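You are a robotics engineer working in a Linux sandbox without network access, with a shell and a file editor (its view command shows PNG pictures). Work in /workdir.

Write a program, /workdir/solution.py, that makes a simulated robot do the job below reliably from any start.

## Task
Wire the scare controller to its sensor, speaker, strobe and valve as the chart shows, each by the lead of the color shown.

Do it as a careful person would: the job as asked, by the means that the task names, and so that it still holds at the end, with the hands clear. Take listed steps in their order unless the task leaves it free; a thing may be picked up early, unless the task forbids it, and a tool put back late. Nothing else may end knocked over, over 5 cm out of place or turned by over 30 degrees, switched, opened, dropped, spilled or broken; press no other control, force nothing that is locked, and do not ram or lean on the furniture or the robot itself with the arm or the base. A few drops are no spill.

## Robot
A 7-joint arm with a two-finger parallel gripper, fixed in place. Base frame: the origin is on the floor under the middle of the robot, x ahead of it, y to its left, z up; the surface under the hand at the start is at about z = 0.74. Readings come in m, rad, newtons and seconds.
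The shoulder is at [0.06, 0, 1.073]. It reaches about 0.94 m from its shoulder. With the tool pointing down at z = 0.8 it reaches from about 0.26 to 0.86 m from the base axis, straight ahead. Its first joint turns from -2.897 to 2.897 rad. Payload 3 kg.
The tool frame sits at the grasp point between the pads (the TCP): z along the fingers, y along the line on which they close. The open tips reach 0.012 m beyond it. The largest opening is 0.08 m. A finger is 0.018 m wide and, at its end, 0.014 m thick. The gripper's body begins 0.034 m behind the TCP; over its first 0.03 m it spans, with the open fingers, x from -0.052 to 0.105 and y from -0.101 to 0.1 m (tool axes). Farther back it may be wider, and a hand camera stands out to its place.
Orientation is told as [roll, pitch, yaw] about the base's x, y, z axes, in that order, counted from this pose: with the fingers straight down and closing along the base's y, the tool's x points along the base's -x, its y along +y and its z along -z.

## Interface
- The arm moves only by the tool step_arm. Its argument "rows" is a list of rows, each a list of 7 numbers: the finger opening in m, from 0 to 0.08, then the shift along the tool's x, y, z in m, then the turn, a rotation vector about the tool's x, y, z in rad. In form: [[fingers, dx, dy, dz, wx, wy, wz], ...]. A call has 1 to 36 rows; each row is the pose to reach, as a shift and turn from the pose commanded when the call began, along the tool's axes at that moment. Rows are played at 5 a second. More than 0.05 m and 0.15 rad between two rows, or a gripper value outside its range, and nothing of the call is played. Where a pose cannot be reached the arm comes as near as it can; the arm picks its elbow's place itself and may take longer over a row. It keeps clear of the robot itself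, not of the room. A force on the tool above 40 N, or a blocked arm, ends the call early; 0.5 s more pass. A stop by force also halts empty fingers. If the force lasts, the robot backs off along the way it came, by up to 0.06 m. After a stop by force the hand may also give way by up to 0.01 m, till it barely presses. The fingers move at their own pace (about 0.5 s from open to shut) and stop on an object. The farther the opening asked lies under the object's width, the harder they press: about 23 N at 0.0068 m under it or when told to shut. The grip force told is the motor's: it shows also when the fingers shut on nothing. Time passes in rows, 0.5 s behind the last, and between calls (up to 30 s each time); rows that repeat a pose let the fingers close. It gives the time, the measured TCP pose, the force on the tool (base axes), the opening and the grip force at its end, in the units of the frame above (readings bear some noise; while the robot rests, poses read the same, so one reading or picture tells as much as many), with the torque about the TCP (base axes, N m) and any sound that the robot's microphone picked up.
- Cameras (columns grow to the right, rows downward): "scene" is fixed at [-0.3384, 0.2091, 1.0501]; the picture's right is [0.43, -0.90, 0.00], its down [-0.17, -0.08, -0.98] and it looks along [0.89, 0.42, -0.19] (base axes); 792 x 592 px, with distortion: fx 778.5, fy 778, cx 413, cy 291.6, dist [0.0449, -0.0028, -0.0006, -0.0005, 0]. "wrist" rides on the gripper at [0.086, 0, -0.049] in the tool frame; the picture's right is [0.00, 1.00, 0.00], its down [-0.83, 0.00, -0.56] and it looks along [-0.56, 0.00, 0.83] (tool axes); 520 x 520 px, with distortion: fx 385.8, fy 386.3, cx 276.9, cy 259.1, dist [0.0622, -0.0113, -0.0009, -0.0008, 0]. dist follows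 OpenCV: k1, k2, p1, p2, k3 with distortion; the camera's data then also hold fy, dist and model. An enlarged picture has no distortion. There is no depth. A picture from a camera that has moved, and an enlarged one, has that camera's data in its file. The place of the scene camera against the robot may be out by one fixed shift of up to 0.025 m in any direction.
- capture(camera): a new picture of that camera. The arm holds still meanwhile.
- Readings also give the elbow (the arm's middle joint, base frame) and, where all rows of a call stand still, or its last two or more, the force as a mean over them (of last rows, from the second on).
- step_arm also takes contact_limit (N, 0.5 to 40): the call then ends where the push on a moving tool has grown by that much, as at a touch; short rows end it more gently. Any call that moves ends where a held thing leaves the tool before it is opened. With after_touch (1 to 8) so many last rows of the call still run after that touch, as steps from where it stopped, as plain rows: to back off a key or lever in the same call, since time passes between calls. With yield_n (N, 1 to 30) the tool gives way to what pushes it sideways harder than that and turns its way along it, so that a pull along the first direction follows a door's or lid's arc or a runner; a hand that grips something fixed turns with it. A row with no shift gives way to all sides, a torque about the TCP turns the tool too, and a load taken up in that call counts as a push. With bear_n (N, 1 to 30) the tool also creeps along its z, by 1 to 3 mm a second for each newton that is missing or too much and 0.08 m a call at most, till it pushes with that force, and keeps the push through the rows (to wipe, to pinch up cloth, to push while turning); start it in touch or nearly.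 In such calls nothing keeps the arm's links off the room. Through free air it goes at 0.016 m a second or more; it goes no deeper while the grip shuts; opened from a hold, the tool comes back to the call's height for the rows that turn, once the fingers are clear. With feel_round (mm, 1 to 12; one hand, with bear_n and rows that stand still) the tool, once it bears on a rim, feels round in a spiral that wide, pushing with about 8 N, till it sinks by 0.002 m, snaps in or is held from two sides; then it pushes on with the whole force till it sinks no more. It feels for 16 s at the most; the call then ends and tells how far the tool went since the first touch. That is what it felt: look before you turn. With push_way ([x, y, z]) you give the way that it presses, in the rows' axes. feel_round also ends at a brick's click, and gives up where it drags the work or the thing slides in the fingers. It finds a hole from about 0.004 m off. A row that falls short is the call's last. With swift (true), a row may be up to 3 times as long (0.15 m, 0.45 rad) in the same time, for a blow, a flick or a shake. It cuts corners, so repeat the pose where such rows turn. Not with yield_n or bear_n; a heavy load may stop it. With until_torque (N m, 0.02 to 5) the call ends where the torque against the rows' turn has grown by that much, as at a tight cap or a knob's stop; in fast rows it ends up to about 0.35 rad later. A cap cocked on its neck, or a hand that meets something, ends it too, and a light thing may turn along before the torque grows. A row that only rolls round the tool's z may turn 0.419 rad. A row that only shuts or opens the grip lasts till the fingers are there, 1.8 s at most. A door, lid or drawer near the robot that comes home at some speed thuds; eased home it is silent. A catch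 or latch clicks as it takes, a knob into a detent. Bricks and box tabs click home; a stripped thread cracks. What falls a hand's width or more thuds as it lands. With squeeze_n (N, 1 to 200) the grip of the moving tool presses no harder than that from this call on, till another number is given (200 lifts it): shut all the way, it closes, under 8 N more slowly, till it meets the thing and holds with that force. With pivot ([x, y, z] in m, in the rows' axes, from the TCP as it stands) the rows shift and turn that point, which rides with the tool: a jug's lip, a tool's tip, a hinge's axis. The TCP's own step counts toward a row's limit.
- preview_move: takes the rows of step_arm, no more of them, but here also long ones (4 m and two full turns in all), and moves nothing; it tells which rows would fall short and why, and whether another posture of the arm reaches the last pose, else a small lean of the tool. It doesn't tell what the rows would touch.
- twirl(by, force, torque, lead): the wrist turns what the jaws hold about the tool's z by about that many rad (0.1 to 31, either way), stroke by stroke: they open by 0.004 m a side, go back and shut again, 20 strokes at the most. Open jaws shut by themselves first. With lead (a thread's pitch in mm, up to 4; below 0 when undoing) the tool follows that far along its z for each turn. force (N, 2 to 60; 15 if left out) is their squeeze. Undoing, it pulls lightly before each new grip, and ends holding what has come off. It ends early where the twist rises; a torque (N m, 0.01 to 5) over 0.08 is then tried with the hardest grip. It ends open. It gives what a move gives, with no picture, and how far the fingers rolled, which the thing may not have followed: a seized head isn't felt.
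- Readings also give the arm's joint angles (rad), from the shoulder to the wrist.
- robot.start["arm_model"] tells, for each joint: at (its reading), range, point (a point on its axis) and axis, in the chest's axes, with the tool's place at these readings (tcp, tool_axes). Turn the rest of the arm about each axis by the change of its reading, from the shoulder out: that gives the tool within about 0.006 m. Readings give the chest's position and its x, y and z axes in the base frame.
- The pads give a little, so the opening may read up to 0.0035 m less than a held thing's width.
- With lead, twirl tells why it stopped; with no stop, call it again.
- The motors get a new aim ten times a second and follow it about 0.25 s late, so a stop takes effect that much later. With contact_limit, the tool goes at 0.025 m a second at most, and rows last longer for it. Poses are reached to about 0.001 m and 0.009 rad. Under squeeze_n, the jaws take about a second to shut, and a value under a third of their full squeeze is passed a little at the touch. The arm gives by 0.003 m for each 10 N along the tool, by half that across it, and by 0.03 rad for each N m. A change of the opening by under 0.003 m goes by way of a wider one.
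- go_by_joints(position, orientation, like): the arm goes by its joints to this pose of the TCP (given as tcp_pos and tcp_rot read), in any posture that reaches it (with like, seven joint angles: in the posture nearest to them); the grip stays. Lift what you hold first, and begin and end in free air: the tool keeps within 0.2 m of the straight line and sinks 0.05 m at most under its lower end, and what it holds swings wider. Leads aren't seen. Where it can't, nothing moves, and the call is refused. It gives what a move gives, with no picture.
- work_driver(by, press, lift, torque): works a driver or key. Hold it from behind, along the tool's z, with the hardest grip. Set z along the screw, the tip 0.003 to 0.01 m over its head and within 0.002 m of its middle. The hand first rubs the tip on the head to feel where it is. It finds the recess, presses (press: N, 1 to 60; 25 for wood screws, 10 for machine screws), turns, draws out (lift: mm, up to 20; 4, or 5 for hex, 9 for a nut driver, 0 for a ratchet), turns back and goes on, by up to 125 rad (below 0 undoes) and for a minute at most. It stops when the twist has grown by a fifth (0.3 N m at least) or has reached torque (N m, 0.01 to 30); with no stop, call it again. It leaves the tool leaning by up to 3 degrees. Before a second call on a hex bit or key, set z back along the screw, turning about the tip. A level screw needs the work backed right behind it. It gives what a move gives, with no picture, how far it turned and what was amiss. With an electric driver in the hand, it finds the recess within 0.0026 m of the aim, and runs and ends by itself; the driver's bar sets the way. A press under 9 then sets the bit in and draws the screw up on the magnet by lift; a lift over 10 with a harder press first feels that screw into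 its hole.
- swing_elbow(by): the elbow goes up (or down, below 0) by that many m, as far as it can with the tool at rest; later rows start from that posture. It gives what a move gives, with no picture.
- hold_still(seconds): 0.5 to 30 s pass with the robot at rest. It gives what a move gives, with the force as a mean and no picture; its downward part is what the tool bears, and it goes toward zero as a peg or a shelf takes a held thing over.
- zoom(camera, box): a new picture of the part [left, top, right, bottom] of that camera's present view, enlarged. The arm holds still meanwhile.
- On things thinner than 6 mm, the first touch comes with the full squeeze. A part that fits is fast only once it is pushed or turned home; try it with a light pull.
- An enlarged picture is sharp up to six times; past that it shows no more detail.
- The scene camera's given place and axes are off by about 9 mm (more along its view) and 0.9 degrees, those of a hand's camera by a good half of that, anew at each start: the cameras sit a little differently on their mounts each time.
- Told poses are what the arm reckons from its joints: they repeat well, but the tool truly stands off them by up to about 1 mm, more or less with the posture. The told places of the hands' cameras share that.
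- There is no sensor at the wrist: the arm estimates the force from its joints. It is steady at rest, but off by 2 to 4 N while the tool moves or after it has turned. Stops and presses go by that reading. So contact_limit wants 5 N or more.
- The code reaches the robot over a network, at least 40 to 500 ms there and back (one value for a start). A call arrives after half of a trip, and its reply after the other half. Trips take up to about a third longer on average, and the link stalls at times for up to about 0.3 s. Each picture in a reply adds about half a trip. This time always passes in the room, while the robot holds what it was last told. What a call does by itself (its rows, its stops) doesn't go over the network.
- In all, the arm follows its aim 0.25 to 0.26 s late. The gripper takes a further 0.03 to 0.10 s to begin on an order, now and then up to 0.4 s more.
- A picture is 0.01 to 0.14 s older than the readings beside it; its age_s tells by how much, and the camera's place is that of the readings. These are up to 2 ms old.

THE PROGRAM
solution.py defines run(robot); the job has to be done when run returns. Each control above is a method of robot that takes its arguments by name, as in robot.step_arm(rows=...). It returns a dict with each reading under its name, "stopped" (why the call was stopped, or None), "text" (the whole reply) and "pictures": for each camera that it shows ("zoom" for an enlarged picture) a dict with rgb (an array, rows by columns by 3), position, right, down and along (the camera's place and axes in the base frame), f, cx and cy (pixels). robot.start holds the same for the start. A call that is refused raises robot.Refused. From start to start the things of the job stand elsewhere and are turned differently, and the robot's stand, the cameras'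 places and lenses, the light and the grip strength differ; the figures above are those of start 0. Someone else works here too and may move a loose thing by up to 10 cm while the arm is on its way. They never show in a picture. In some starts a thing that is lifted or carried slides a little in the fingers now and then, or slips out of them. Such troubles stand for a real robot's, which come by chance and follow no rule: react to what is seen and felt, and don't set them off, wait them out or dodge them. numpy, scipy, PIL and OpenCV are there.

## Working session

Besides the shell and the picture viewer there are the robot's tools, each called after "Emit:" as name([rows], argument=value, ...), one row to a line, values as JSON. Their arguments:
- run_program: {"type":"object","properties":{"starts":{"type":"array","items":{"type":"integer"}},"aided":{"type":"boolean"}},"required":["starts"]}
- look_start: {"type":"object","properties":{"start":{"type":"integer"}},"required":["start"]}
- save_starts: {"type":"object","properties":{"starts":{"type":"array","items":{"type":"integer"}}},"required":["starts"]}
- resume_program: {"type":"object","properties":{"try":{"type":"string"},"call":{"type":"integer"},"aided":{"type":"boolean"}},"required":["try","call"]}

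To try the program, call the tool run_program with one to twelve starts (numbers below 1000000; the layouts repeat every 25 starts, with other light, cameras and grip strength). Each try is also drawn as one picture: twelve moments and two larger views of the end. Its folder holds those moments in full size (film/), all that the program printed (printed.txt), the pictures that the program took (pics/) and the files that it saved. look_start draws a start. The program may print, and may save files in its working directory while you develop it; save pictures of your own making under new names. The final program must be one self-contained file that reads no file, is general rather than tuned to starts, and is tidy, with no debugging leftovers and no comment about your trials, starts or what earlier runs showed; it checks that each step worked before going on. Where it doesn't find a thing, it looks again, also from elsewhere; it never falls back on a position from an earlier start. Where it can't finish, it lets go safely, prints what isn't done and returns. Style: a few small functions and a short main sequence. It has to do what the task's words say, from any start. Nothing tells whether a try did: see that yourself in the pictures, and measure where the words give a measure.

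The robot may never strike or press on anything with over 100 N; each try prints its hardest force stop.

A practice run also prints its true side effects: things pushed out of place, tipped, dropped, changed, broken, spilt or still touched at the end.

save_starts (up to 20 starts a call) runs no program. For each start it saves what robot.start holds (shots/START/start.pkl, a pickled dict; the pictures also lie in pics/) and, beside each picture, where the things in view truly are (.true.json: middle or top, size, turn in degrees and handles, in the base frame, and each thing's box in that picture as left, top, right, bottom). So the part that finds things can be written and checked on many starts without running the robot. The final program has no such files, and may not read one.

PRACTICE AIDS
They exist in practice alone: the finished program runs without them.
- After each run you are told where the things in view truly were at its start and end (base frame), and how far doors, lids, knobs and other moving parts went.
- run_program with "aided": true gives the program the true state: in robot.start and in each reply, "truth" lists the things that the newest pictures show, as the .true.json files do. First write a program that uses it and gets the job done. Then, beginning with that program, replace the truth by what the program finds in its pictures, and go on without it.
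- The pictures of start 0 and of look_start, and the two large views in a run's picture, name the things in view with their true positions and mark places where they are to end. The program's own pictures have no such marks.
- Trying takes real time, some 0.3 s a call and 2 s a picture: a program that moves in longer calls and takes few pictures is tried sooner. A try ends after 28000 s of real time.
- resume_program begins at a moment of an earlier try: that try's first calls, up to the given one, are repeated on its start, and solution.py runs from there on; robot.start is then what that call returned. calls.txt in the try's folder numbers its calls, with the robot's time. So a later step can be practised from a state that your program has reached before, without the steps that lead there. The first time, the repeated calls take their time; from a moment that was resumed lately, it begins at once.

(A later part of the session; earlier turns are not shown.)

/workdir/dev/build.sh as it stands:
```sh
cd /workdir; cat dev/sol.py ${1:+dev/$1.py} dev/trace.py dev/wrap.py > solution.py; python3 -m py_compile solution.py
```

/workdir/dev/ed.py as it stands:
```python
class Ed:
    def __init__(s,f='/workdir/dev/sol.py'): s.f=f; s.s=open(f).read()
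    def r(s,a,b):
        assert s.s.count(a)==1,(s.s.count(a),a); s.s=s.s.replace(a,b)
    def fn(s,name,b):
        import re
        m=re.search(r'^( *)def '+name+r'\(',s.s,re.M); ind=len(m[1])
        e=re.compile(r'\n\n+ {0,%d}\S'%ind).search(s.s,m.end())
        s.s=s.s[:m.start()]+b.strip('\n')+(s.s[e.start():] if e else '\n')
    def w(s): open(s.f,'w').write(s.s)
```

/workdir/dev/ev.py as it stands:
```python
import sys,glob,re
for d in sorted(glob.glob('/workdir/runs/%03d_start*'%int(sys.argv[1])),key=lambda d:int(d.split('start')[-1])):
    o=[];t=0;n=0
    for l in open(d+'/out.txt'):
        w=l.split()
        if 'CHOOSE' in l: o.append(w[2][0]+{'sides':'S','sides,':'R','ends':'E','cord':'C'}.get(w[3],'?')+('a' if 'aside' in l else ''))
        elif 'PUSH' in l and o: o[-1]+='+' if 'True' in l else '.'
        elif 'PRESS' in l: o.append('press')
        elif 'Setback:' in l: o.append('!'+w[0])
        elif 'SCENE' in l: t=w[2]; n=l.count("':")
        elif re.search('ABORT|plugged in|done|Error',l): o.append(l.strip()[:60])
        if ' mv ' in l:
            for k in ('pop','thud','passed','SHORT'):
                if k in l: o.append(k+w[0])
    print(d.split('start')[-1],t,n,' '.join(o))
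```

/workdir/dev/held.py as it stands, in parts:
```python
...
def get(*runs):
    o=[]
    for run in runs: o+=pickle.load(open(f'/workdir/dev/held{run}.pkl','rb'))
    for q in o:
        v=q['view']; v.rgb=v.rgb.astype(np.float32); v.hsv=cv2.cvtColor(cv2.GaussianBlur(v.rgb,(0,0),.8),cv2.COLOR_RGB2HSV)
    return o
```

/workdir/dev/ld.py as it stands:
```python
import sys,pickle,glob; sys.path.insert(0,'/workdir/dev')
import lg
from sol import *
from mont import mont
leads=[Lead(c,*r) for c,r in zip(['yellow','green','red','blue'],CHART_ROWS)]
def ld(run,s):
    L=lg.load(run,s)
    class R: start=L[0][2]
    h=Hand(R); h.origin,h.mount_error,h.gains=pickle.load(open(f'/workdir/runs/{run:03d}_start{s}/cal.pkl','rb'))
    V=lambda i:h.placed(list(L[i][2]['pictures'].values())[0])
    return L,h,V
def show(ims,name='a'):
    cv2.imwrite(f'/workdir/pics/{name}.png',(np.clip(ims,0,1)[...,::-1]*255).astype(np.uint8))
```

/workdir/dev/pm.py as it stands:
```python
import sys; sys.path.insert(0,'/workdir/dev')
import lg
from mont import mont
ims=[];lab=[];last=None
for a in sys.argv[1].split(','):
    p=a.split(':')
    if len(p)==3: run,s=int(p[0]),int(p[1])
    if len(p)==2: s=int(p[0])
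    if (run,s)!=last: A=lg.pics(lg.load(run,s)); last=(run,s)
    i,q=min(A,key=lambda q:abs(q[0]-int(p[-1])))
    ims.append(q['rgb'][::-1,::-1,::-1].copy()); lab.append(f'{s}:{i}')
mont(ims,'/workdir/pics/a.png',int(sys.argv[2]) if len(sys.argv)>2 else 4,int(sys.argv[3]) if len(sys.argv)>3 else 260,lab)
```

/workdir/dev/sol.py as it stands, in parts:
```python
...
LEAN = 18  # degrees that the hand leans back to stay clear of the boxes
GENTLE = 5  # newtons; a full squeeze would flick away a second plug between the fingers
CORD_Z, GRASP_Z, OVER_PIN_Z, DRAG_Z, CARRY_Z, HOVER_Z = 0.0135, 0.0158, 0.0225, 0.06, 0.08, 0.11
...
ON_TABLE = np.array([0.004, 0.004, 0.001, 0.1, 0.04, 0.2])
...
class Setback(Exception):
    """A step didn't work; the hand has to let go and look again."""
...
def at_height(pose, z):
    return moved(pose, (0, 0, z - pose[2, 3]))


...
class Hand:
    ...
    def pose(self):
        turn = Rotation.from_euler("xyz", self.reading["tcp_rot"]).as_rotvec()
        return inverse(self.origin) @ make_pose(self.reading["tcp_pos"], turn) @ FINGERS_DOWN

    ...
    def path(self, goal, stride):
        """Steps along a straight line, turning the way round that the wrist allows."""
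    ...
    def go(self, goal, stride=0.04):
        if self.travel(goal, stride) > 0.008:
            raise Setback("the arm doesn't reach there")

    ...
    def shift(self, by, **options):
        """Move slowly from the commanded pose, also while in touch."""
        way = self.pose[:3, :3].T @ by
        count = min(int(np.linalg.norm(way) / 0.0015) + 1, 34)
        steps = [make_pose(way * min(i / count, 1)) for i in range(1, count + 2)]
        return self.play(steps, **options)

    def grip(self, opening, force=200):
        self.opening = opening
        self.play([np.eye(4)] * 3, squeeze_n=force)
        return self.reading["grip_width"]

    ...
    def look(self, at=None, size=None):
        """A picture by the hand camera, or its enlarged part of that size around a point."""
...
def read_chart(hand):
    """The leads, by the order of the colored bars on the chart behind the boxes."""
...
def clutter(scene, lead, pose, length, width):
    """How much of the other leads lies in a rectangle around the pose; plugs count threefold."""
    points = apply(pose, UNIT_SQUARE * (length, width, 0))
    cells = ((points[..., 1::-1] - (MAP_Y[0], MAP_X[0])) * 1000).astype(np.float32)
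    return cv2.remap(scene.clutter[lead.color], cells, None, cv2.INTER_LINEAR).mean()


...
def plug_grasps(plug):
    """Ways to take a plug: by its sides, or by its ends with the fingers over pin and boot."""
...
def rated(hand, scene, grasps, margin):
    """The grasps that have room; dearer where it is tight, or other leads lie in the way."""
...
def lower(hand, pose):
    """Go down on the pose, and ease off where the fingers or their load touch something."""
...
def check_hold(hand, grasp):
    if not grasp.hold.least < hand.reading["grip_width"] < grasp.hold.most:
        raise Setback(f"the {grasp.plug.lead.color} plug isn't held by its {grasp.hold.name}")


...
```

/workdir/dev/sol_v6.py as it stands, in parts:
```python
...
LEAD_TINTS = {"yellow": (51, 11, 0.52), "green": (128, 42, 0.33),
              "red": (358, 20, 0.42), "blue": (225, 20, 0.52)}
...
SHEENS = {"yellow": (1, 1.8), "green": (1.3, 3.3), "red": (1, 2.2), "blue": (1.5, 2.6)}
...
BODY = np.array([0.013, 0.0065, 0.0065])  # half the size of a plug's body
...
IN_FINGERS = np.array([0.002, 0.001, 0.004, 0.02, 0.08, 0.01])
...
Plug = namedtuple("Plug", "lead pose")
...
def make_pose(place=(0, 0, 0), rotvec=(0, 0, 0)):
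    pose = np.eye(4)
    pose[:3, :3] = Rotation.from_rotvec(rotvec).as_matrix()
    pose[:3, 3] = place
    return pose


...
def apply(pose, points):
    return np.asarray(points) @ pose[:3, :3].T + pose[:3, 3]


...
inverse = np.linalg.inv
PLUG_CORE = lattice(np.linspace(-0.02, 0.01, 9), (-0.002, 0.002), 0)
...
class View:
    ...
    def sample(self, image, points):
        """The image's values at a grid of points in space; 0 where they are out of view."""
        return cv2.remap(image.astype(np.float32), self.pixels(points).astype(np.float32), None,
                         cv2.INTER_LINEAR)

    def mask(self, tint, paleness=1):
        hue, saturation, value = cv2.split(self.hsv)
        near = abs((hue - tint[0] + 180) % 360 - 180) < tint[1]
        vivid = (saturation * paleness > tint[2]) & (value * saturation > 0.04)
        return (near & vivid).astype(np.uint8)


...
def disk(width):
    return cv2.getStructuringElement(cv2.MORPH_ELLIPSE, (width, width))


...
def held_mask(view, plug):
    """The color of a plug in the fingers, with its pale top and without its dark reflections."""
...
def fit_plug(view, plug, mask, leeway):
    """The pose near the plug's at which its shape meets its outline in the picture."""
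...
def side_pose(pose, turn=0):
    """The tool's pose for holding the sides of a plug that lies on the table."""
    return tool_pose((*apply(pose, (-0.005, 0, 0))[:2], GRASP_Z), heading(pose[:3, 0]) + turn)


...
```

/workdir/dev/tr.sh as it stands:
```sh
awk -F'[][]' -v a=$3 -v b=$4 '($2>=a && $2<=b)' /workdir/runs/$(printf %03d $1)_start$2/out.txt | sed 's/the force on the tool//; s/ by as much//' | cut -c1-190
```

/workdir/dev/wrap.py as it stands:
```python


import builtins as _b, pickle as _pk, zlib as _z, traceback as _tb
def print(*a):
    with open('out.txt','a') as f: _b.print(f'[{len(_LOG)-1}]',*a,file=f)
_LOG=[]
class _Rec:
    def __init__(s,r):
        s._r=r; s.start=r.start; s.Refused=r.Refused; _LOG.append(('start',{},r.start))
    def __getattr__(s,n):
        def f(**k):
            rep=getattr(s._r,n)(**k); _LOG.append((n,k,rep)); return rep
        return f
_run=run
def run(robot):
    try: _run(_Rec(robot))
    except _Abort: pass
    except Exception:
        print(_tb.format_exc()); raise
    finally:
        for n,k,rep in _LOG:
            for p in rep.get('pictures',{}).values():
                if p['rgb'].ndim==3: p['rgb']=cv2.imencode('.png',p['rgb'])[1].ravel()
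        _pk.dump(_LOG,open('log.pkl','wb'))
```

View /workdir/pics/a.png

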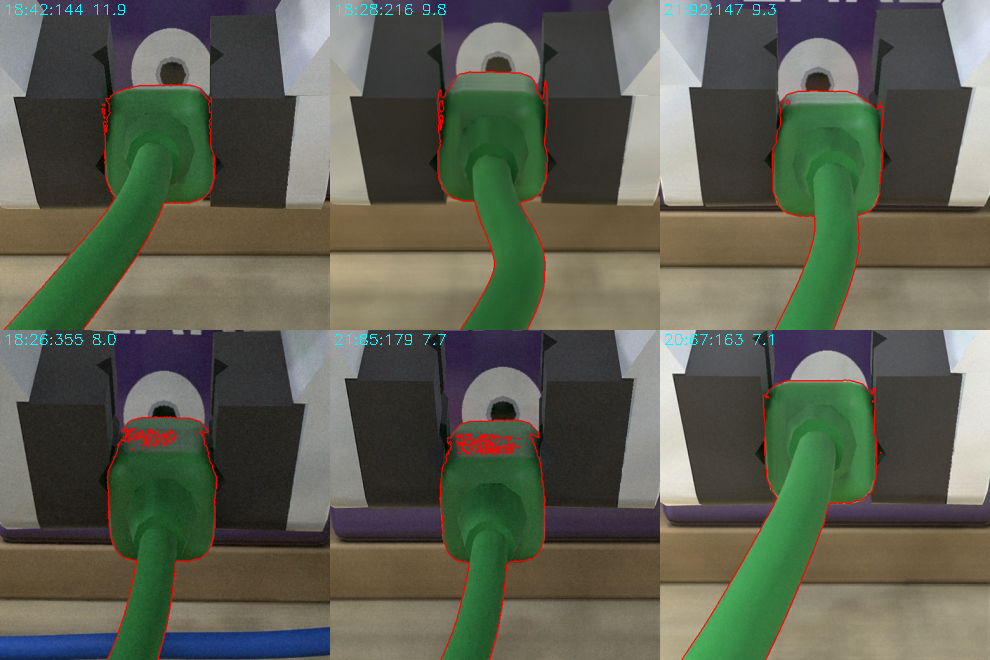

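```bash
cd /workdir/dev && python3 - <<'E'
from ed import *
e=Ed()
e.r('''    return bright & view.mask(LEAD_TINTS[plug.lead.color], paleness)''',
'''    mask = view.mask(LEAD_TINTS[plug.lead.color], paleness)
    return bright & cv2.morphologyEx(cv2.medianBlur(mask, 3), cv2.MORPH_CLOSE, disk(21))''')
e.w()
E
cat > g2.py <<'E'
from held import *
import sol_v6
from multiprocessing import Pool
o=get(18,19,20,21)
seen=set(); first=[]
for q in o:
    k=(q['run'],q['s'],q['jack'])
    if k not in seen: seen.add(k); first.append(q)
nom=inverse(side_pose(np.eye(4)))@make_pose((0,0,BODY[2]))
def alt(view,plug):
    near_half = np.arange(len(view.rgb))[:, None] < len(view.rgb) * 0.49
    hue,s,value=cv2.split(view.hsv)
    bright = value > 0.28 * np.median(view.sample(value, apply(plug.pose, PLUG_CORE)))
    p=np.where(near_half, *SHEENS[plug.lead.color]); t=LEAD_TINTS[plug.lead.color]; s=s*p
    return (bright&(abs((hue-t[0]+180)%360-180)<t[1])&(s>t[2])&(s*value>.04)).astype(np.uint8)
def fill(view,plug):
    from scipy.ndimage import binary_fill_holes
    return binary_fill_holes(sol_v6.held_mask(view,plug)).astype(np.uint8)
def one(i):
    q=first[i]; lead=[l for l in leads if l.color==q['color']][0]
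    plug=Plug(lead,q['pose']@nom); v=q['view']; out=[]
    for hm in (sol_v6.held_mask,held_mask,alt,fill):
        try: f=fit_plug(v,plug,hm(v,plug),IN_FINGERS); out.append(apply(inverse(plug.pose)@f.pose,(.013+lead.pin,0,0))*1000)
        except Setback: out.append(np.full(3,99.))
    return out
with Pool() as P: R=np.array(P.map(one,range(len(first))))
np.set_printoptions(precision=1,suppress=True,linewidth=150)
print(len(R),[np.percentile(abs(R[:,k,2]-R[:,0,2]),[50,90,98]).round(2).tolist() for k in (1,2,3)])
for q,r in zip(first,R):
    if abs(r[1:,2]-r[0,2]).max()>.7 or 'True' not in q['res']: print(q['run'],q['s'],q['i'],q['color'],q['jack'],r[:,2],q['res'][:50])
E
time python3 g2.py
```

```text
381 [[0.06, 0.22, 1.57], [0.03, 0.14, 0.27], [0.0, 0.06, 0.14]]
18 26 355 green SPEAKER [-5.  -0.8 -0.8 -0.8] [358] PUSH False [  1.1 -11.9  -0.4]
18 27 264 red OUT 1 [-2.2 -0.3 -2.1 -2.1] [267] PUSH True [ 0.5  1.9 -0.4]
18 28 161 blue OUT 2 [7.3 8.4 7.3 7.4] [163] PUSH True [-0.2  2.6 -0.1]
18 34 185 red OUT 1 [4.2 7.8 4.2 4.2] [188] PUSH True [-0.2  1.4 -1. ]
18 35 201 yellow TRIG [ 2.3 99.   2.3  2.4] [205] PUSH True [-0.2  2.6 -0.3]
18 41 244 red OUT 1 [-6.7 -5.6 -6.  -7.3] [248] PUSH True [ 0.1 -0.6  0. ]
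18 46 287 red STROBE [0.9 0.9 0.8 0.9] [289] PUSH False [ 0.2 -6.1  1.1]
19 57 190 yellow TRIG [-6.1 -4.9 -6.1 -6.2] [192] PUSH True [ 0.5  1.3 -0.7]
19 57 210 green SPEAKER [-4.  -0.8 -0.7 -0.9] [214] PUSH True [ 0.1  1.7 -1.8]
19 58 219 blue OUT 2 [-8.6 -8.6 -8.6 -8.6] [219] Setback: the blue plug has slid too far in t
19 68 150 blue OUT 2 [-3.4 -2.5 -3.3 -3.4] [152] PUSH True [-0.   2.3 -0.3]
20 53 305 green SPEAKER [6.8 6.8 6.8 6.8] [307] PUSH False [  0.5 -10.3   0.2]
20 67 270 red OUT 1 [-7.2 -7.1 -7.3 -7.3] [274] PUSH False [0.2 6.6 0.6]
20 72 232 yellow TRIG [-4.8 -4.7 -4.8 -4.8] [237] PUSH False [-0.2  1.1 -0.7]
20 73 291 red OUT 1 [-1.1 -0.1 -1.  -1.1] [293] PUSH True [ 0.   2.9 -0.1]
20 73 311 red STROBE [-1.   0.3 -1.  -1. ] [313] PUSH True [-0.4  0.7 -0.7]
21 74 276 red OUT 1 [-0.4  0.7 -0.3 -0.4] [280] PUSH True [-0.6  3.4 -0.5]
21 76 190 yellow SENSOR [-1.6  0.1 -1.5 -1.5] [194] PUSH True [-0.4  2.  -0.9]
21 81 307 red OUT 1 [-0.8  1.3 -0.8 -0.8] [309] PUSH True [-0.7  2.3 -0.4]
21 85 179 green SPEAKER [-8.3 -4.5 -4.3 -4.5] [183] PUSH False [  0.3 -10.1  -0.8]
21 96 305 blue VALVE [-1.   0.4 -0.9 -0.9] [307] PUSH True [-0.1  2.5 -0.2]
21 96 366 red OUT 1 [-1.   0.5 -0.9 -1. ] [368] PUSH True [ 0.2  1.5 -0.2]
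21 97 238 yellow TRIG [-4.2 -4.2 -3.9 -4.2] [238] Setback: the yellow plug has slid too far in
real	5m52.966s
user	11m12.233s
sys	0m4.015s
```

```bash
cd /workdir/dev && cp sol_v6.py sol.py && python3 - <<'E'
from ed import *
e=Ed()
e.r('''        vivid = (saturation * paleness > tint[2]) & (value * saturation > 0.04)
''','''        vivid = (saturation * paleness > tint[2]) & (value * saturation * paleness > 0.04)
''')
e.r('''GENTLE = 5  # newtons; a full squeeze would flick away a second plug between the fingers
''','''GENTLE, FIRM = 5, 200  # limits of the squeeze, in newtons
''')
e.r('force=200','force=FIRM')
e.r('''    turns = (0, -8, 8, -16, 16, -28, 28, -48, 48)
    for side, turn, lean, back in product((-90, 90), turns, (LEAN, 25), (0.005, 0.008)):
''','''    askew = {sign * turn: cost for turn, cost in ASKEW_COSTS.items() for sign in (-1, 1)}
    for side, turn, lean, back in product((-90, 90), askew, (LEAN, 25), (0.005, 0.008)):
''')
e.r('cost = 1.1 + abs(turn) / 60 +','cost = 1.1 + askew[turn] +')
e.r('''

Lead = namedtuple''','''
# How much worse a pinch on a plug's ends is when the fingers are askew by so many degrees.
ASKEW_COSTS = {0: 0, 8: 0.13, 16: 0.4, 28: 1.0, 48: 0.8}

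Lead = namedtuple''')
e.fn('pick','''
def corrected(hand, scene, grasp):
    """The best grasp of the same kind, after a close look at the plug."""
    view = hand.look(grasp.plug.pose[:3, 3], 0.07)
    plug = fit_plug(view, grasp.plug, view.mask(LEAD_TINTS[grasp.plug.lead.color]), ON_TABLE)
    alike = [other for other in plug_grasps(plug)
             if other.hold == grasp.hold and other.pose[:3, 1] @ grasp.pose[:3, 1] > 0]
    grasp = min(rated(hand, scene, alike, 0), key=lambda other: other.cost, default=None)
    if grasp is None:
        raise Setback(f"the hand has no room at the {plug.lead.color} plug")
    return grasp


def pick(hand, scene, grasp):
    """Take hold, gently where another lead could be flicked away; give the grasp as it was made."""
    hand.opening = grasp.hold.opening
    hand.go(at_height(grasp.pose, HOVER_Z))
    if grasp.hold != CORD:
        grasp = corrected(hand, scene, grasp)
    crowded = clutter(scene, grasp.plug.lead, grasp.pose, 0.026, grasp.hold.opening + 0.008) > 0.005
    lower(hand, grasp.pose)
    if hand.grip(0, GENTLE if crowded else FIRM) > grasp.hold.most:  # pass over the caught cord
        hand.grip(grasp.hold.opening)
        hand.shift((0, 0, 0.0035))
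        hand.grip(0, GENTLE)
    check_hold(hand, grasp)
    hand.grip(0)
    check_hold(hand, grasp)
    return grasp._replace(pose=hand.pose)
''')
e.w()
E
awk 'length>100 {print NR": "$0}' sol.py
cat > c1.py <<'E'
from ld import *
import os
bad=0;n=0
for d in sorted(glob.glob('/workdir/runs/01[3789]_start*')+glob.glob('/workdir/runs/02[01]_start*')):
    if not os.path.exists(d+'/cal.pkl'): continue
    L,h,V=ld(int(d.split('/')[-1][:3]),int(d.split('start')[-1]))
    i=int([l for l in open(d+'/out.txt') if 'CAL' in l][0].split(']')[0][1:])
    i=[j for j in range(i+1,i+6) if L[j][0]=='capture'][0]
    h.aim=lambda *a,**k:None; h.look=lambda:V(i); n+=1
    try: assert read_chart(h)==leads
    except Exception as e: print(d,repr(e))
print(n)
E
python3 c1.py; sh tr.sh 21 87 209 219 | cut -c1-130; python3 pm.py 21:87:211,78:137,84:222,20:53:181 4 300
```

```text
70
[209] SCENE t=426 r(117,-207,-10) b(-275,-214,180) b(89,-215,0) {'AUDIO': 0, 'SENSOR': 0, 'SPEAKER': 0, 'STROBE': 0, 'TRIG': 0}
[209] CHOOSE red sides [ 112. -206.   16.] yaw -10 cost -0.17 OUT 1 [2, 1, 1, 1]
[210]    mv [ 112.9 -206.6  109.8] yaw -10  F [0.0, -1.0, -2.0] w 0.024  
[211]   fit red [ 116.2 -206.6    6.2] hd -12 d [-0.9  0.3 -0.3] [-0.   0.1 -2.2]
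[212]    mv [ 110.8 -209.5   42.3] yaw -12  F [1.5, -0.5, -1.0] w 0.024  
[213]    mv [ 112.  -205.5   31.9] yaw -12  F [-2.0, -0.1, -0.6] w 0.024  
[214]    mv [ 110.7 -206.3   15.4] yaw -12  F [0.4, -0.3, -0.3] w 0.024  
[215]    mv [ 110.7 -206.3   15.4] yaw -12  F [0.2, -0.5, -0.3] w 0.0186  
[216]    mv [ 110.8 -206.2   15.5] yaw -12  F [0.2, -0.8, -0.1] w 0.0246  
[217]    mv [ 111.2 -205.9   18.8] yaw -12  F [1.0, 0.4, 0.4] w 0.0246  
[218]    mv [ 111.2 -205.9   19.1] yaw -12  F [1.1, 0.2, 0.6] w 0.0181  
[218] Setback: the red plug isn't held by its sides
[219]    mv [ 111.2 -205.9   19.1] yaw -12  F [1.0, 0.1, 0.5] w 0.0281  
```

View /workdir/pics/a.png

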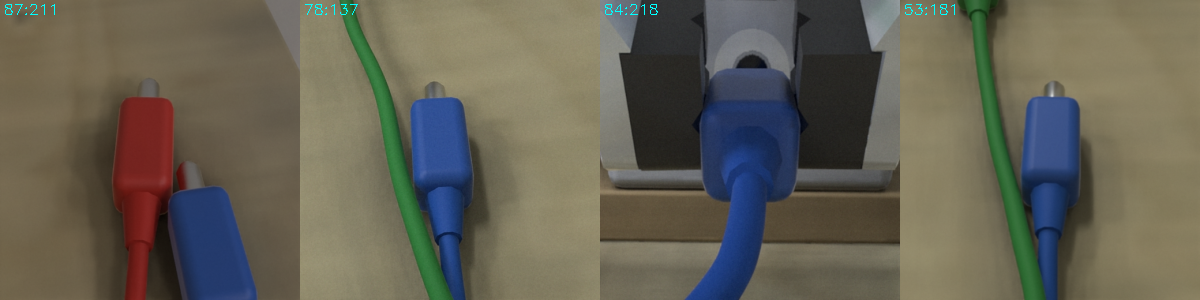

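```bash
cd /workdir/dev && sed -i 's/grasp.pose, 0.026, grasp.hold.opening + 0.008/grasp.pose, 0.03, grasp.hold.opening + 0.008/' sol.py && cp sol.py sol_v7.py; cd ..; sh dev/build.sh
```

```text
(no output)
```

Emit:
run_program(starts=[102,103,104,106,109,110,111,112,113,117,121,124])

```text
start 102: the program ran to its end; ended at 684 s after 390 calls; force stops 0; side effects: none; picture: runs/022_start102/film.png
truly, at the start (base frame, m): yellow lead middle [0.273, 0.468, 0.743]; yellow plug middle [0.091, 0.45, 0.746], turned -31.0 degrees; yellow plug middle [0.455, 0.463, 0.746], turned 34.0 degrees; green lead middle [0.367, 0.537, 0.744]; green plug middle [0.19, 0.577, 0.746], turned -69.0 degrees; green plug middle [0.53, 0.459, 0.747], turned -34.0 degrees; red lead middle [0.45, 0.507, 0.743]; red plug middle [0.271, 0.492, 0.746], turned 33.0 degrees; red plug middle [0.63, 0.513, 0.746], turned -1.0 degrees; blue lead middle [0.28, 0.606, 0.743]; blue plug middle [0.1, 0.586, 0.746], turned 23.0 degrees; blue plug middle [0.459, 0.626, 0.746], turned 10.0 degrees; scrap tray middle [-0.005, 0.57, 0.752], turned 0.0 degrees
truly, at the end (base frame, m): yellow lead middle [0.209, 0.541, 0.757]; yellow plug middle [0.12, 0.629, 0.776], turned 95.0 degrees; yellow plug middle [0.305, 0.629, 0.775], turned -108.0 degrees; green lead middle [0.433, 0.54, 0.757]; green plug middle [0.345, 0.629, 0.776], turned 93.0 degrees; green plug middle [0.515, 0.629, 0.776], turned -113.0 degrees; red lead middle [0.297, 0.538, 0.759]; red plug middle [0.215, 0.627, 0.776], turned 90.0 degrees; red plug middle [0.385, 0.627, 0.776], turned -93.0 degrees; blue lead middle [0.52, 0.541, 0.757]; blue plug middle [0.425, 0.627, 0.775], turned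 76.0 degrees; blue plug middle [0.61, 0.627, 0.776], turned -64.0 degrees; wiring chart middle [0.467, 0.909, 0.873], turned 4.0 degrees

start 103: the program ran to its end; ended at 878 s after 443 calls; force stops 0; side effects: none; picture: runs/022_start103/film.png
truly, at the start (base frame, m): yellow lead middle [0.414, 0.456, 0.743]; yellow plug middle [0.232, 0.432, 0.746], turned -15.0 degrees; yellow plug middle [0.595, 0.48, 0.746], turned 15.0 degrees; green lead middle [0.439, 0.568, 0.743]; green plug middle [0.257, 0.565, 0.747], turned 6.0 degrees; green plug middle [0.621, 0.565, 0.746], turned 13.0 degrees; red lead middle [0.38, 0.392, 0.743]; red plug middle [0.201, 0.374, 0.746], turned 3.0 degrees; red plug middle [0.56, 0.41, 0.746], turned -14.0 degrees; blue lead middle [0.312, 0.571, 0.744]; blue plug middle [0.132, 0.568, 0.746], turned 98.0 degrees; blue plug middle [0.492, 0.58, 0.747], turned 7.0 degrees; scrap tray middle [-0.005, 0.52, 0.752], turned 0.0 degrees
truly, at the end (base frame, m): yellow lead middle [0.209, 0.492, 0.758]; yellow plug middle [0.12, 0.579, 0.776], turned 131.0 degrees; yellow plug middle [0.305, 0.579, 0.776], turned 55.0 degrees; green lead middle [0.432, 0.489, 0.757]; green plug middle [0.345, 0.579, 0.776], turned 88.0 degrees; green plug middle [0.515, 0.579, 0.776], turned -69.0 degrees; red lead middle [0.296, 0.488, 0.759]; red plug middle [0.215, 0.577, 0.776], turned 94.0 degrees; red plug middle [0.385, 0.577, 0.776], turned -73.0 degrees; blue lead middle [0.52, 0.491, 0.757]; blue plug middle [0.425, 0.577, 0.775], turned 87.0 degrees; blue plug middle [0.61, 0.577, 0.776], turned -88.0 degrees; wiring chart middle [0.483, 0.877, 0.873], turned -7.0 degrees

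start 104: the program ran to its end; ended at 609 s after 336 calls; force stops 0; side effects: none; picture: runs/022_start104/film.png
truly, at the start (base frame, m): yellow lead middle [0.286, 0.537, 0.743]; yellow plug middle [0.104, 0.543, 0.746], turned -161.0 degrees; yellow plug middle [0.469, 0.533, 0.746], turned 0.0 degrees; green lead middle [0.297, 0.665, 0.743]; green plug middle [0.114, 0.655, 0.746], turned 12.0 degrees; green plug middle [0.48, 0.676, 0.746], turned 21.0 degrees; red lead middle [0.408, 0.523, 0.744]; red plug middle [0.229, 0.549, 0.747], turned -9.0 degrees; red plug middle [0.588, 0.505, 0.746], turned -43.0 degrees; blue lead middle [0.212, 0.598, 0.743]; blue plug middle [0.032, 0.608, 0.746], turned 14.0 degrees; blue plug middle [0.393, 0.588, 0.746], turned 0.0 degrees; scrap tray middle [-0.105, 0.62, 0.752], turned 0.0 degrees
truly, at the end (base frame, m): yellow lead middle [0.109, 0.591, 0.759]; yellow plug middle [0.02, 0.679, 0.776], turned 174.0 degrees; yellow plug middle [0.205, 0.679, 0.776], turned -19.0 degrees; green lead middle [0.333, 0.59, 0.757]; green plug middle [0.245, 0.679, 0.776], turned 54.0 degrees; green plug middle [0.415, 0.679, 0.776], turned -28.0 degrees; red lead middle [0.197, 0.588, 0.76]; red plug middle [0.115, 0.677, 0.776], turned 46.0 degrees; red plug middle [0.285, 0.677, 0.776], turned -61.0 degrees; blue lead middle [0.421, 0.591, 0.76]; blue plug middle [0.325, 0.677, 0.776], turned 92.0 degrees; blue plug middle [0.51, 0.677, 0.776], turned -83.0 degrees; wiring chart middle [0.384, 0.932, 0.873], turned -6.0 degrees

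start 106: the program ran to its end; ended at 664 s after 320 calls; force stops 0; side effects: none; picture: runs/022_start106/film.png
truly, at the start (base frame, m): yellow lead middle [0.226, 0.599, 0.743]; yellow plug middle [0.043, 0.6, 0.746], turned -9.0 degrees; yellow plug middle [0.408, 0.617, 0.746], turned 40.0 degrees; green lead middle [0.409, 0.558, 0.743]; green plug middle [0.228, 0.529, 0.749], turned 97.0 degrees; green plug middle [0.591, 0.565, 0.746], turned -72.0 degrees; red lead middle [0.409, 0.438, 0.743]; red plug middle [0.23, 0.412, 0.746], turned 5.0 degrees; red plug middle [0.588, 0.463, 0.746], turned -11.0 degrees; blue lead middle [0.279, 0.529, 0.743]; blue plug middle [0.099, 0.544, 0.746], turned 13.0 degrees; blue plug middle [0.459, 0.515, 0.746], turned -8.0 degrees; knurled bezel middle [-0.17, 0.495, 0.753], turned 90.0 degrees; scrap tray middle [-0.055, 0.57, 0.752], turned 0.0 degrees
truly, at the end (base frame, m): yellow lead middle [0.16, 0.541, 0.759]; yellow plug middle [0.07, 0.629, 0.776], turned -178.0 degrees; yellow plug middle [0.255, 0.629, 0.776], turned 79.0 degrees; green lead middle [0.383, 0.539, 0.758]; green plug middle [0.295, 0.629, 0.776], turned 73.0 degrees; green plug middle [0.465, 0.629, 0.776], turned -56.0 degrees; red lead middle [0.247, 0.538, 0.76]; red plug middle [0.165, 0.627, 0.776], turned 106.0 degrees; red plug middle [0.335, 0.627, 0.776], turned -86.0 degrees; blue lead middle [0.47, 0.541, 0.757]; blue plug middle [0.375, 0.627, 0.776], turned 109.0 degrees; blue plug middle [0.56, 0.627, 0.776], turned -84.0 degrees; wiring chart middle [0.371, 0.93, 0.873], turned 7.0 degrees

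start 109: the program ran to its end; ended at 749 s after 355 calls; force stops 0; side effects: none; picture: runs/022_start109/film.png
truly, at the start (base frame, m): yellow lead middle [0.262, 0.535, 0.743]; yellow plug middle [0.083, 0.517, 0.746], turned 5.0 degrees; yellow plug middle [0.44, 0.555, 0.746], turned 17.0 degrees; green lead middle [0.181, 0.635, 0.743]; green plug middle [-0.002, 0.629, 0.746], turned 11.0 degrees; green plug middle [0.364, 0.642, 0.746], turned 20.0 degrees; red lead middle [0.149, 0.528, 0.744]; red plug middle [-0.032, 0.525, 0.746], turned 89.0 degrees; red plug middle [0.33, 0.533, 0.751], turned -87.0 degrees; blue lead middle [0.276, 0.554, 0.744]; blue plug middle [0.101, 0.593, 0.746], turned -113.0 degrees; blue plug middle [0.452, 0.514, 0.746], turned -13.0 degrees
truly, at the end (base frame, m): yellow lead middle [0.088, 0.609, 0.762]; yellow plug middle [-0.03, 0.679, 0.776], turned 75.0 degrees; yellow plug middle [0.155, 0.679, 0.776], turned -109.0 degrees; green lead middle [0.283, 0.589, 0.758]; green plug middle [0.195, 0.679, 0.776], turned 121.0 degrees; green plug middle [0.365, 0.679, 0.776], turned -94.0 degrees; red lead middle [0.174, 0.607, 0.76]; red plug middle [0.065, 0.677, 0.776], turned 178.0 degrees; red plug middle [0.235, 0.677, 0.776], turned -115.0 degrees; blue lead middle [0.354, 0.599, 0.755]; blue plug middle [0.275, 0.677, 0.776], turned 118.0 degrees; blue plug middle [0.46, 0.677, 0.776], turned -40.0 degrees; wiring chart middle [0.272, 0.93, 0.873], turned 1.0 degrees

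start 110: the program ran to its end; ended at 617 s after 288 calls; force stops 0; side effects: none; picture: runs/022_start110/film.png
truly, at the start (base frame, m): yellow lead middle [0.144, 0.515, 0.743]; yellow plug middle [-0.039, 0.524, 0.746], turned -110.0 degrees; yellow plug middle [0.326, 0.497, 0.747], turned -7.0 degrees; green lead middle [0.261, 0.622, 0.744]; green plug middle [0.081, 0.655, 0.747], turned -18.0 degrees; green plug middle [0.443, 0.608, 0.746], turned 153.0 degrees; red lead middle [0.269, 0.506, 0.743]; red plug middle [0.089, 0.498, 0.746], turned 1.0 degrees; red plug middle [0.45, 0.514, 0.746], turned -25.0 degrees; blue lead middle [0.189, 0.64, 0.743]; blue plug middle [0.013, 0.598, 0.746], turned 174.0 degrees; blue plug middle [0.365, 0.679, 0.746], turned -136.0 degrees; knurled bezel middle [-0.22, 0.545, 0.753], turned 90.0 degrees; scrap tray middle [-0.105, 0.62, 0.752], turned 0.0 degrees
truly, at the end (base frame, m): yellow lead middle [0.109, 0.591, 0.759]; yellow plug middle [0.02, 0.679, 0.776], turned 166.0 degrees; yellow plug middle [0.205, 0.679, 0.776], turned -127.0 degrees; green lead middle [0.333, 0.589, 0.758]; green plug middle [0.245, 0.679, 0.776], turned 65.0 degrees; green plug middle [0.415, 0.679, 0.776], turned -114.0 degrees; red lead middle [0.196, 0.588, 0.76]; red plug middle [0.115, 0.677, 0.776], turned 113.0 degrees; red plug middle [0.285, 0.677, 0.775], turned -85.0 degrees; blue lead middle [0.42, 0.591, 0.757]; blue plug middle [0.325, 0.677, 0.776], turned 91.0 degrees; blue plug middle [0.51, 0.677, 0.775], turned -72.0 degrees; wiring chart middle [0.343, 0.917, 0.873], turned 2.0 degrees

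start 111: the program ran to its end; ended at 612 s after 345 calls; force stops 0; side effects: none; picture: runs/022_start111/film.png
truly, at the start (base frame, m): yellow lead middle [0.418, 0.547, 0.743]; yellow plug middle [0.236, 0.524, 0.746], turned -16.0 degrees; yellow plug middle [0.599, 0.571, 0.746], turned 14.0 degrees; green lead middle [0.269, 0.628, 0.743]; green plug middle [0.09, 0.589, 0.746], turned 26.0 degrees; green plug middle [0.449, 0.661, 0.746], turned 56.0 degrees; red lead middle [0.379, 0.513, 0.743]; red plug middle [0.2, 0.489, 0.746], turned 5.0 degrees; red plug middle [0.558, 0.537, 0.746], turned -12.0 degrees; blue lead middle [0.241, 0.627, 0.744]; blue plug middle [0.071, 0.685, 0.746], turned -137.0 degrees; blue plug middle [0.413, 0.574, 0.746], turned 142.0 degrees; scrap tray middle [-0.005, 0.62, 0.752], turned 0.0 degrees
truly, at the end (base frame, m): yellow lead middle [0.209, 0.591, 0.758]; yellow plug middle [0.12, 0.679, 0.776], turned 126.0 degrees; yellow plug middle [0.305, 0.679, 0.776], turned -98.0 degrees; green lead middle [0.433, 0.589, 0.757]; green plug middle [0.345, 0.679, 0.776], turned 114.0 degrees; green plug middle [0.515, 0.679, 0.776], turned -101.0 degrees; red lead middle [0.297, 0.588, 0.76]; red plug middle [0.215, 0.677, 0.776], turned 90.0 degrees; red plug middle [0.385, 0.677, 0.776], turned 124.0 degrees; blue lead middle [0.52, 0.591, 0.761]; blue plug middle [0.425, 0.677, 0.776], turned 60.0 degrees; blue plug middle [0.61, 0.677, 0.776], turned -179.0 degrees; wiring chart middle [0.455, 0.979, 0.873], turned 1.0 degrees

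start 112: the program ran to its end; ended at 543 s after 283 calls; force stops 0; side effects: none; picture: runs/022_start112/film.png
truly, at the start (base frame, m): yellow lead middle [0.141, 0.42, 0.743]; yellow plug middle [-0.042, 0.408, 0.746], turned -19.0 degrees; yellow plug middle [0.324, 0.432, 0.746], turned 11.0 degrees; green lead middle [0.31, 0.5, 0.743]; green plug middle [0.128, 0.516, 0.746], turned 5.0 degrees; green plug middle [0.492, 0.484, 0.746], turned 19.0 degrees; red lead middle [0.211, 0.386, 0.743]; red plug middle [0.03, 0.394, 0.746], turned -6.0 degrees; red plug middle [0.391, 0.377, 0.746], turned -22.0 degrees; blue lead middle [0.235, 0.473, 0.743]; blue plug middle [0.054, 0.467, 0.746], turned 22.0 degrees; blue plug middle [0.416, 0.479, 0.746], turned -2.0 degrees
truly, at the end (base frame, m): yellow lead middle [0.06, 0.491, 0.758]; yellow plug middle [-0.03, 0.579, 0.776], turned 79.0 degrees; yellow plug middle [0.155, 0.579, 0.776], turned -133.0 degrees; green lead middle [0.283, 0.489, 0.757]; green plug middle [0.195, 0.579, 0.776], turned 114.0 degrees; green plug middle [0.365, 0.579, 0.776], turned -107.0 degrees; red lead middle [0.147, 0.488, 0.76]; red plug middle [0.065, 0.577, 0.776], turned 78.0 degrees; red plug middle [0.235, 0.577, 0.776], turned 9.0 degrees; blue lead middle [0.371, 0.491, 0.761]; blue plug middle [0.275, 0.577, 0.776], turned 76.0 degrees; blue plug middle [0.46, 0.577, 0.776], turned -156.0 degrees; wiring chart middle [0.176, 0.883, 0.873], turned 20.0 degrees

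start 113: the program ran to its end; ended at 568 s after 312 calls; force stops 0; side effects: none; picture: runs/022_start113/film.png
truly, at the start (base frame, m): yellow lead middle [0.236, 0.513, 0.743]; yellow plug middle [0.055, 0.486, 0.746], turned -14.0 degrees; yellow plug middle [0.417, 0.54, 0.746], turned 16.0 degrees; green lead middle [0.36, 0.628, 0.743]; green plug middle [0.177, 0.638, 0.746], turned 13.0 degrees; green plug middle [0.543, 0.623, 0.746], turned 8.0 degrees; red lead middle [0.332, 0.463, 0.743]; red plug middle [0.151, 0.461, 0.746], turned -2.0 degrees; red plug middle [0.513, 0.465, 0.746], turned -19.0 degrees; blue lead middle [0.253, 0.654, 0.743]; blue plug middle [0.072, 0.663, 0.746], turned 21.0 degrees; blue plug middle [0.432, 0.633, 0.746], turned 36.0 degrees
truly, at the end (base frame, m): yellow lead middle [0.16, 0.591, 0.758]; yellow plug middle [0.07, 0.679, 0.776], turned 41.0 degrees; yellow plug middle [0.255, 0.679, 0.776], turned -39.0 degrees; green lead middle [0.383, 0.589, 0.758]; green plug middle [0.295, 0.679, 0.776], turned 107.0 degrees; green plug middle [0.465, 0.679, 0.776], turned -77.0 degrees; red lead middle [0.247, 0.588, 0.76]; red plug middle [0.165, 0.677, 0.776], turned 90.0 degrees; red plug middle [0.335, 0.677, 0.776], turned -46.0 degrees; blue lead middle [0.471, 0.591, 0.758]; blue plug middle [0.375, 0.677, 0.776], turned 112.0 degrees; blue plug middle [0.56, 0.677, 0.776], turned -45.0 degrees; wiring chart middle [0.273, 0.927, 0.873], turned -3.0 degrees

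start 117: the program ran to its end; ended at 579 s after 322 calls; force stops 0; side effects: none; picture: runs/022_start117/film.png
truly, at the start (base frame, m): yellow lead middle [0.184, 0.58, 0.743]; yellow plug middle [0.001, 0.562, 0.746], turned -18.0 degrees; yellow plug middle [0.366, 0.597, 0.746], turned 12.0 degrees; green lead middle [0.292, 0.621, 0.743]; green plug middle [0.11, 0.61, 0.746], turned 12.0 degrees; green plug middle [0.475, 0.632, 0.746], turned 21.0 degrees; red lead middle [0.27, 0.459, 0.743]; red plug middle [0.09, 0.452, 0.746], turned -1.0 degrees; red plug middle [0.451, 0.467, 0.746], turned -17.0 degrees; blue lead middle [0.218, 0.527, 0.743]; blue plug middle [0.037, 0.528, 0.746], turned 17.0 degrees; blue plug middle [0.399, 0.526, 0.746], turned 3.0 degrees
truly, at the end (base frame, m): yellow lead middle [0.109, 0.541, 0.758]; yellow plug middle [0.02, 0.629, 0.776], turned 119.0 degrees; yellow plug middle [0.205, 0.629, 0.776], turned -58.0 degrees; green lead middle [0.333, 0.539, 0.757]; green plug middle [0.245, 0.629, 0.776], turned 67.0 degrees; green plug middle [0.415, 0.629, 0.776], turned -88.0 degrees; red lead middle [0.197, 0.538, 0.759]; red plug middle [0.115, 0.627, 0.776], turned 63.0 degrees; red plug middle [0.285, 0.627, 0.775], turned -49.0 degrees; blue lead middle [0.42, 0.541, 0.76]; blue plug middle [0.325, 0.627, 0.776], turned 131.0 degrees; blue plug middle [0.51, 0.627, 0.776], turned -77.0 degrees; wiring chart middle [0.248, 0.931, 0.873], turned -21.0 degrees

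start 121: the program ran to its end; ended at 681 s after 391 calls; force stops 0; side effects: none; picture: runs/022_start121/film.png
truly, at the start (base frame, m): yellow lead middle [0.184, 0.509, 0.743]; yellow plug middle [0.004, 0.529, 0.746], turned 1.0 degrees; yellow plug middle [0.364, 0.489, 0.746], turned -8.0 degrees; green lead middle [0.222, 0.624, 0.743]; green plug middle [0.039, 0.619, 0.746], turned 10.0 degrees; green plug middle [0.405, 0.629, 0.746], turned 20.0 degrees; red lead middle [0.356, 0.545, 0.743]; red plug middle [0.175, 0.547, 0.746], turned -4.0 degrees; red plug middle [0.537, 0.543, 0.746], turned -20.0 degrees; blue lead middle [0.272, 0.495, 0.744]; blue plug middle [0.097, 0.532, 0.746], turned 21.0 degrees; blue plug middle [0.447, 0.461, 0.746], turned -71.0 degrees
truly, at the end (base frame, m): yellow lead middle [0.111, 0.541, 0.758]; yellow plug middle [0.02, 0.629, 0.776], turned 118.0 degrees; yellow plug middle [0.205, 0.628, 0.776], turned 31.0 degrees; green lead middle [0.332, 0.539, 0.757]; green plug middle [0.245, 0.629, 0.776], turned 84.0 degrees; green plug middle [0.415, 0.629, 0.776], turned -166.0 degrees; red lead middle [0.197, 0.538, 0.76]; red plug middle [0.115, 0.627, 0.776], turned 135.0 degrees; red plug middle [0.285, 0.627, 0.775], turned -57.0 degrees; blue lead middle [0.421, 0.54, 0.76]; blue plug middle [0.325, 0.627, 0.776], turned 61.0 degrees; blue plug middle [0.51, 0.627, 0.776], turned -63.0 degrees; wiring chart middle [0.356, 0.87, 0.873], turned 8.0 degrees

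start 124: the program ran to its end; ended at 574 s after 320 calls; force stops 0; side effects: none; picture: runs/022_start124/film.png
truly, at the start (base frame, m): yellow lead middle [0.219, 0.456, 0.743]; yellow plug middle [0.036, 0.456, 0.746], turned -23.0 degrees; yellow plug middle [0.402, 0.457, 0.746], turned 8.0 degrees; green lead middle [0.241, 0.592, 0.745]; green plug middle [0.063, 0.632, 0.746], turned 0.0 degrees; green plug middle [0.42, 0.577, 0.746], turned -16.0 degrees; red lead middle [0.169, 0.55, 0.743]; red plug middle [-0.009, 0.518, 0.746], turned 12.0 degrees; red plug middle [0.347, 0.581, 0.746], turned 176.0 degrees; blue lead middle [0.315, 0.624, 0.743]; blue plug middle [0.141, 0.581, 0.746], turned -165.0 degrees; blue plug middle [0.494, 0.627, 0.746], turned 116.0 degrees; scrap tray middle [-0.105, 0.57, 0.752], turned 0.0 degrees
truly, at the end (base frame, m): yellow lead middle [0.109, 0.541, 0.758]; yellow plug middle [0.02, 0.629, 0.776], turned 134.0 degrees; yellow plug middle [0.205, 0.629, 0.776], turned -63.0 degrees; green lead middle [0.333, 0.539, 0.759]; green plug middle [0.245, 0.629, 0.776], turned 85.0 degrees; green plug middle [0.415, 0.629, 0.776], turned -23.0 degrees; red lead middle [0.197, 0.539, 0.757]; red plug middle [0.115, 0.627, 0.776], turned 127.0 degrees; red plug middle [0.285, 0.627, 0.775], turned -73.0 degrees; blue lead middle [0.42, 0.541, 0.758]; blue plug middle [0.325, 0.627, 0.776], turned 27.0 degrees; blue plug middle [0.51, 0.627, 0.776], turned -85.0 degrees; wiring chart middle [0.237, 0.929, 0.873], turned -7.0 degrees
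```

```bash
cd /workdir/dev; python3 ev.py 22; python3 ends.py 22; python3 ins.py 22 | tail -n +10
```

```text
102 t=669 8 gEa rSa rSa bE bE bS+ bS+ gS+ gS ![192] gR gS+ yS+ yS+ rS+ rS+ press. press. [390] All four leads are plugged in.
103 t=862 8 ySa ySa gEa gEa bE gSa bS+ bS ![166] bS ![181] bR ![196] bE bS ![231] bS ![249] bE bS+ gS+ gS+ yS+ yS+ rS+ rS+ [443] All four leads are plugged in.
104 t=594 8 rSa ySa ySa bEa bEa gE gE gS+ gS+ bS+ bS+ yS+ yS+ rS+ rS+ [336] All four leads are plugged in.
106 t=643 8 gSa gEa bSa bSa yE yE yS+ yS+ bS+ bS+ gS+ gS+ rS+ rS+ [320] All four leads are plugged in.
109 t=730 8 gEa gEa rSa bSa yS+ yS ![136] yS ![152] yR ![168] yE yS+ rS+ rS+ bS+ bS+ gS+ gS+ [355] All four leads are plugged in.
110 t=594 8 gEa gEa bE bE bS+ bS+ gS+ gS+ yS+ yS+ rS+ rS+ [288] All four leads are plugged in.
111 t=597 8 rSa ySa bSa bEa gE gE gS+ gS+ bS+ bS+ yS+ yS+ rS+ rS+ press. [345] All four leads are plugged in.
112 t=527 8 ySa bSa bSa gE gS+ gS+ yS+ yS+ rS+ rS+ bS+ bS+ [283] All four leads are plugged in.
113 t=554 8 ySa gEa gSa ySa bE bE bS+ bS+ yS+ yS+ gS+ gS+ rS+ rS+ [312] All four leads are plugged in.
117 t=564 8 bSa bSa yEa ySa gE gE gS+ gS+ yS+ yS+ rS+ rS+ bS+ bS+ [322] All four leads are plugged in.
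121 t=667 8 bSa ySa ySa rEa rSa gE gE gS+ gS+ yS+ yS+ bS+ bS+ rS+ rS+ [391] All four leads are plugged in.
124 t=559 8 gEa gEa rSa rEa bE bE bS+ bS+ yS+ yS+ rS+ rS+ gS+ gS+ [320] All four leads are plugged in.
turn 0 28 fails 0
turn 8 6 fails 0
turn 16 4 fails 0
turn 48 2 fails 0
    022:103[99] blue z 15.7 15.6 [12.2, 12.2, 12.2, 12.2] 
    022:109[45] green z 15.4 15.6 [13.0, 12.5, 12.5, 12.5] 
```

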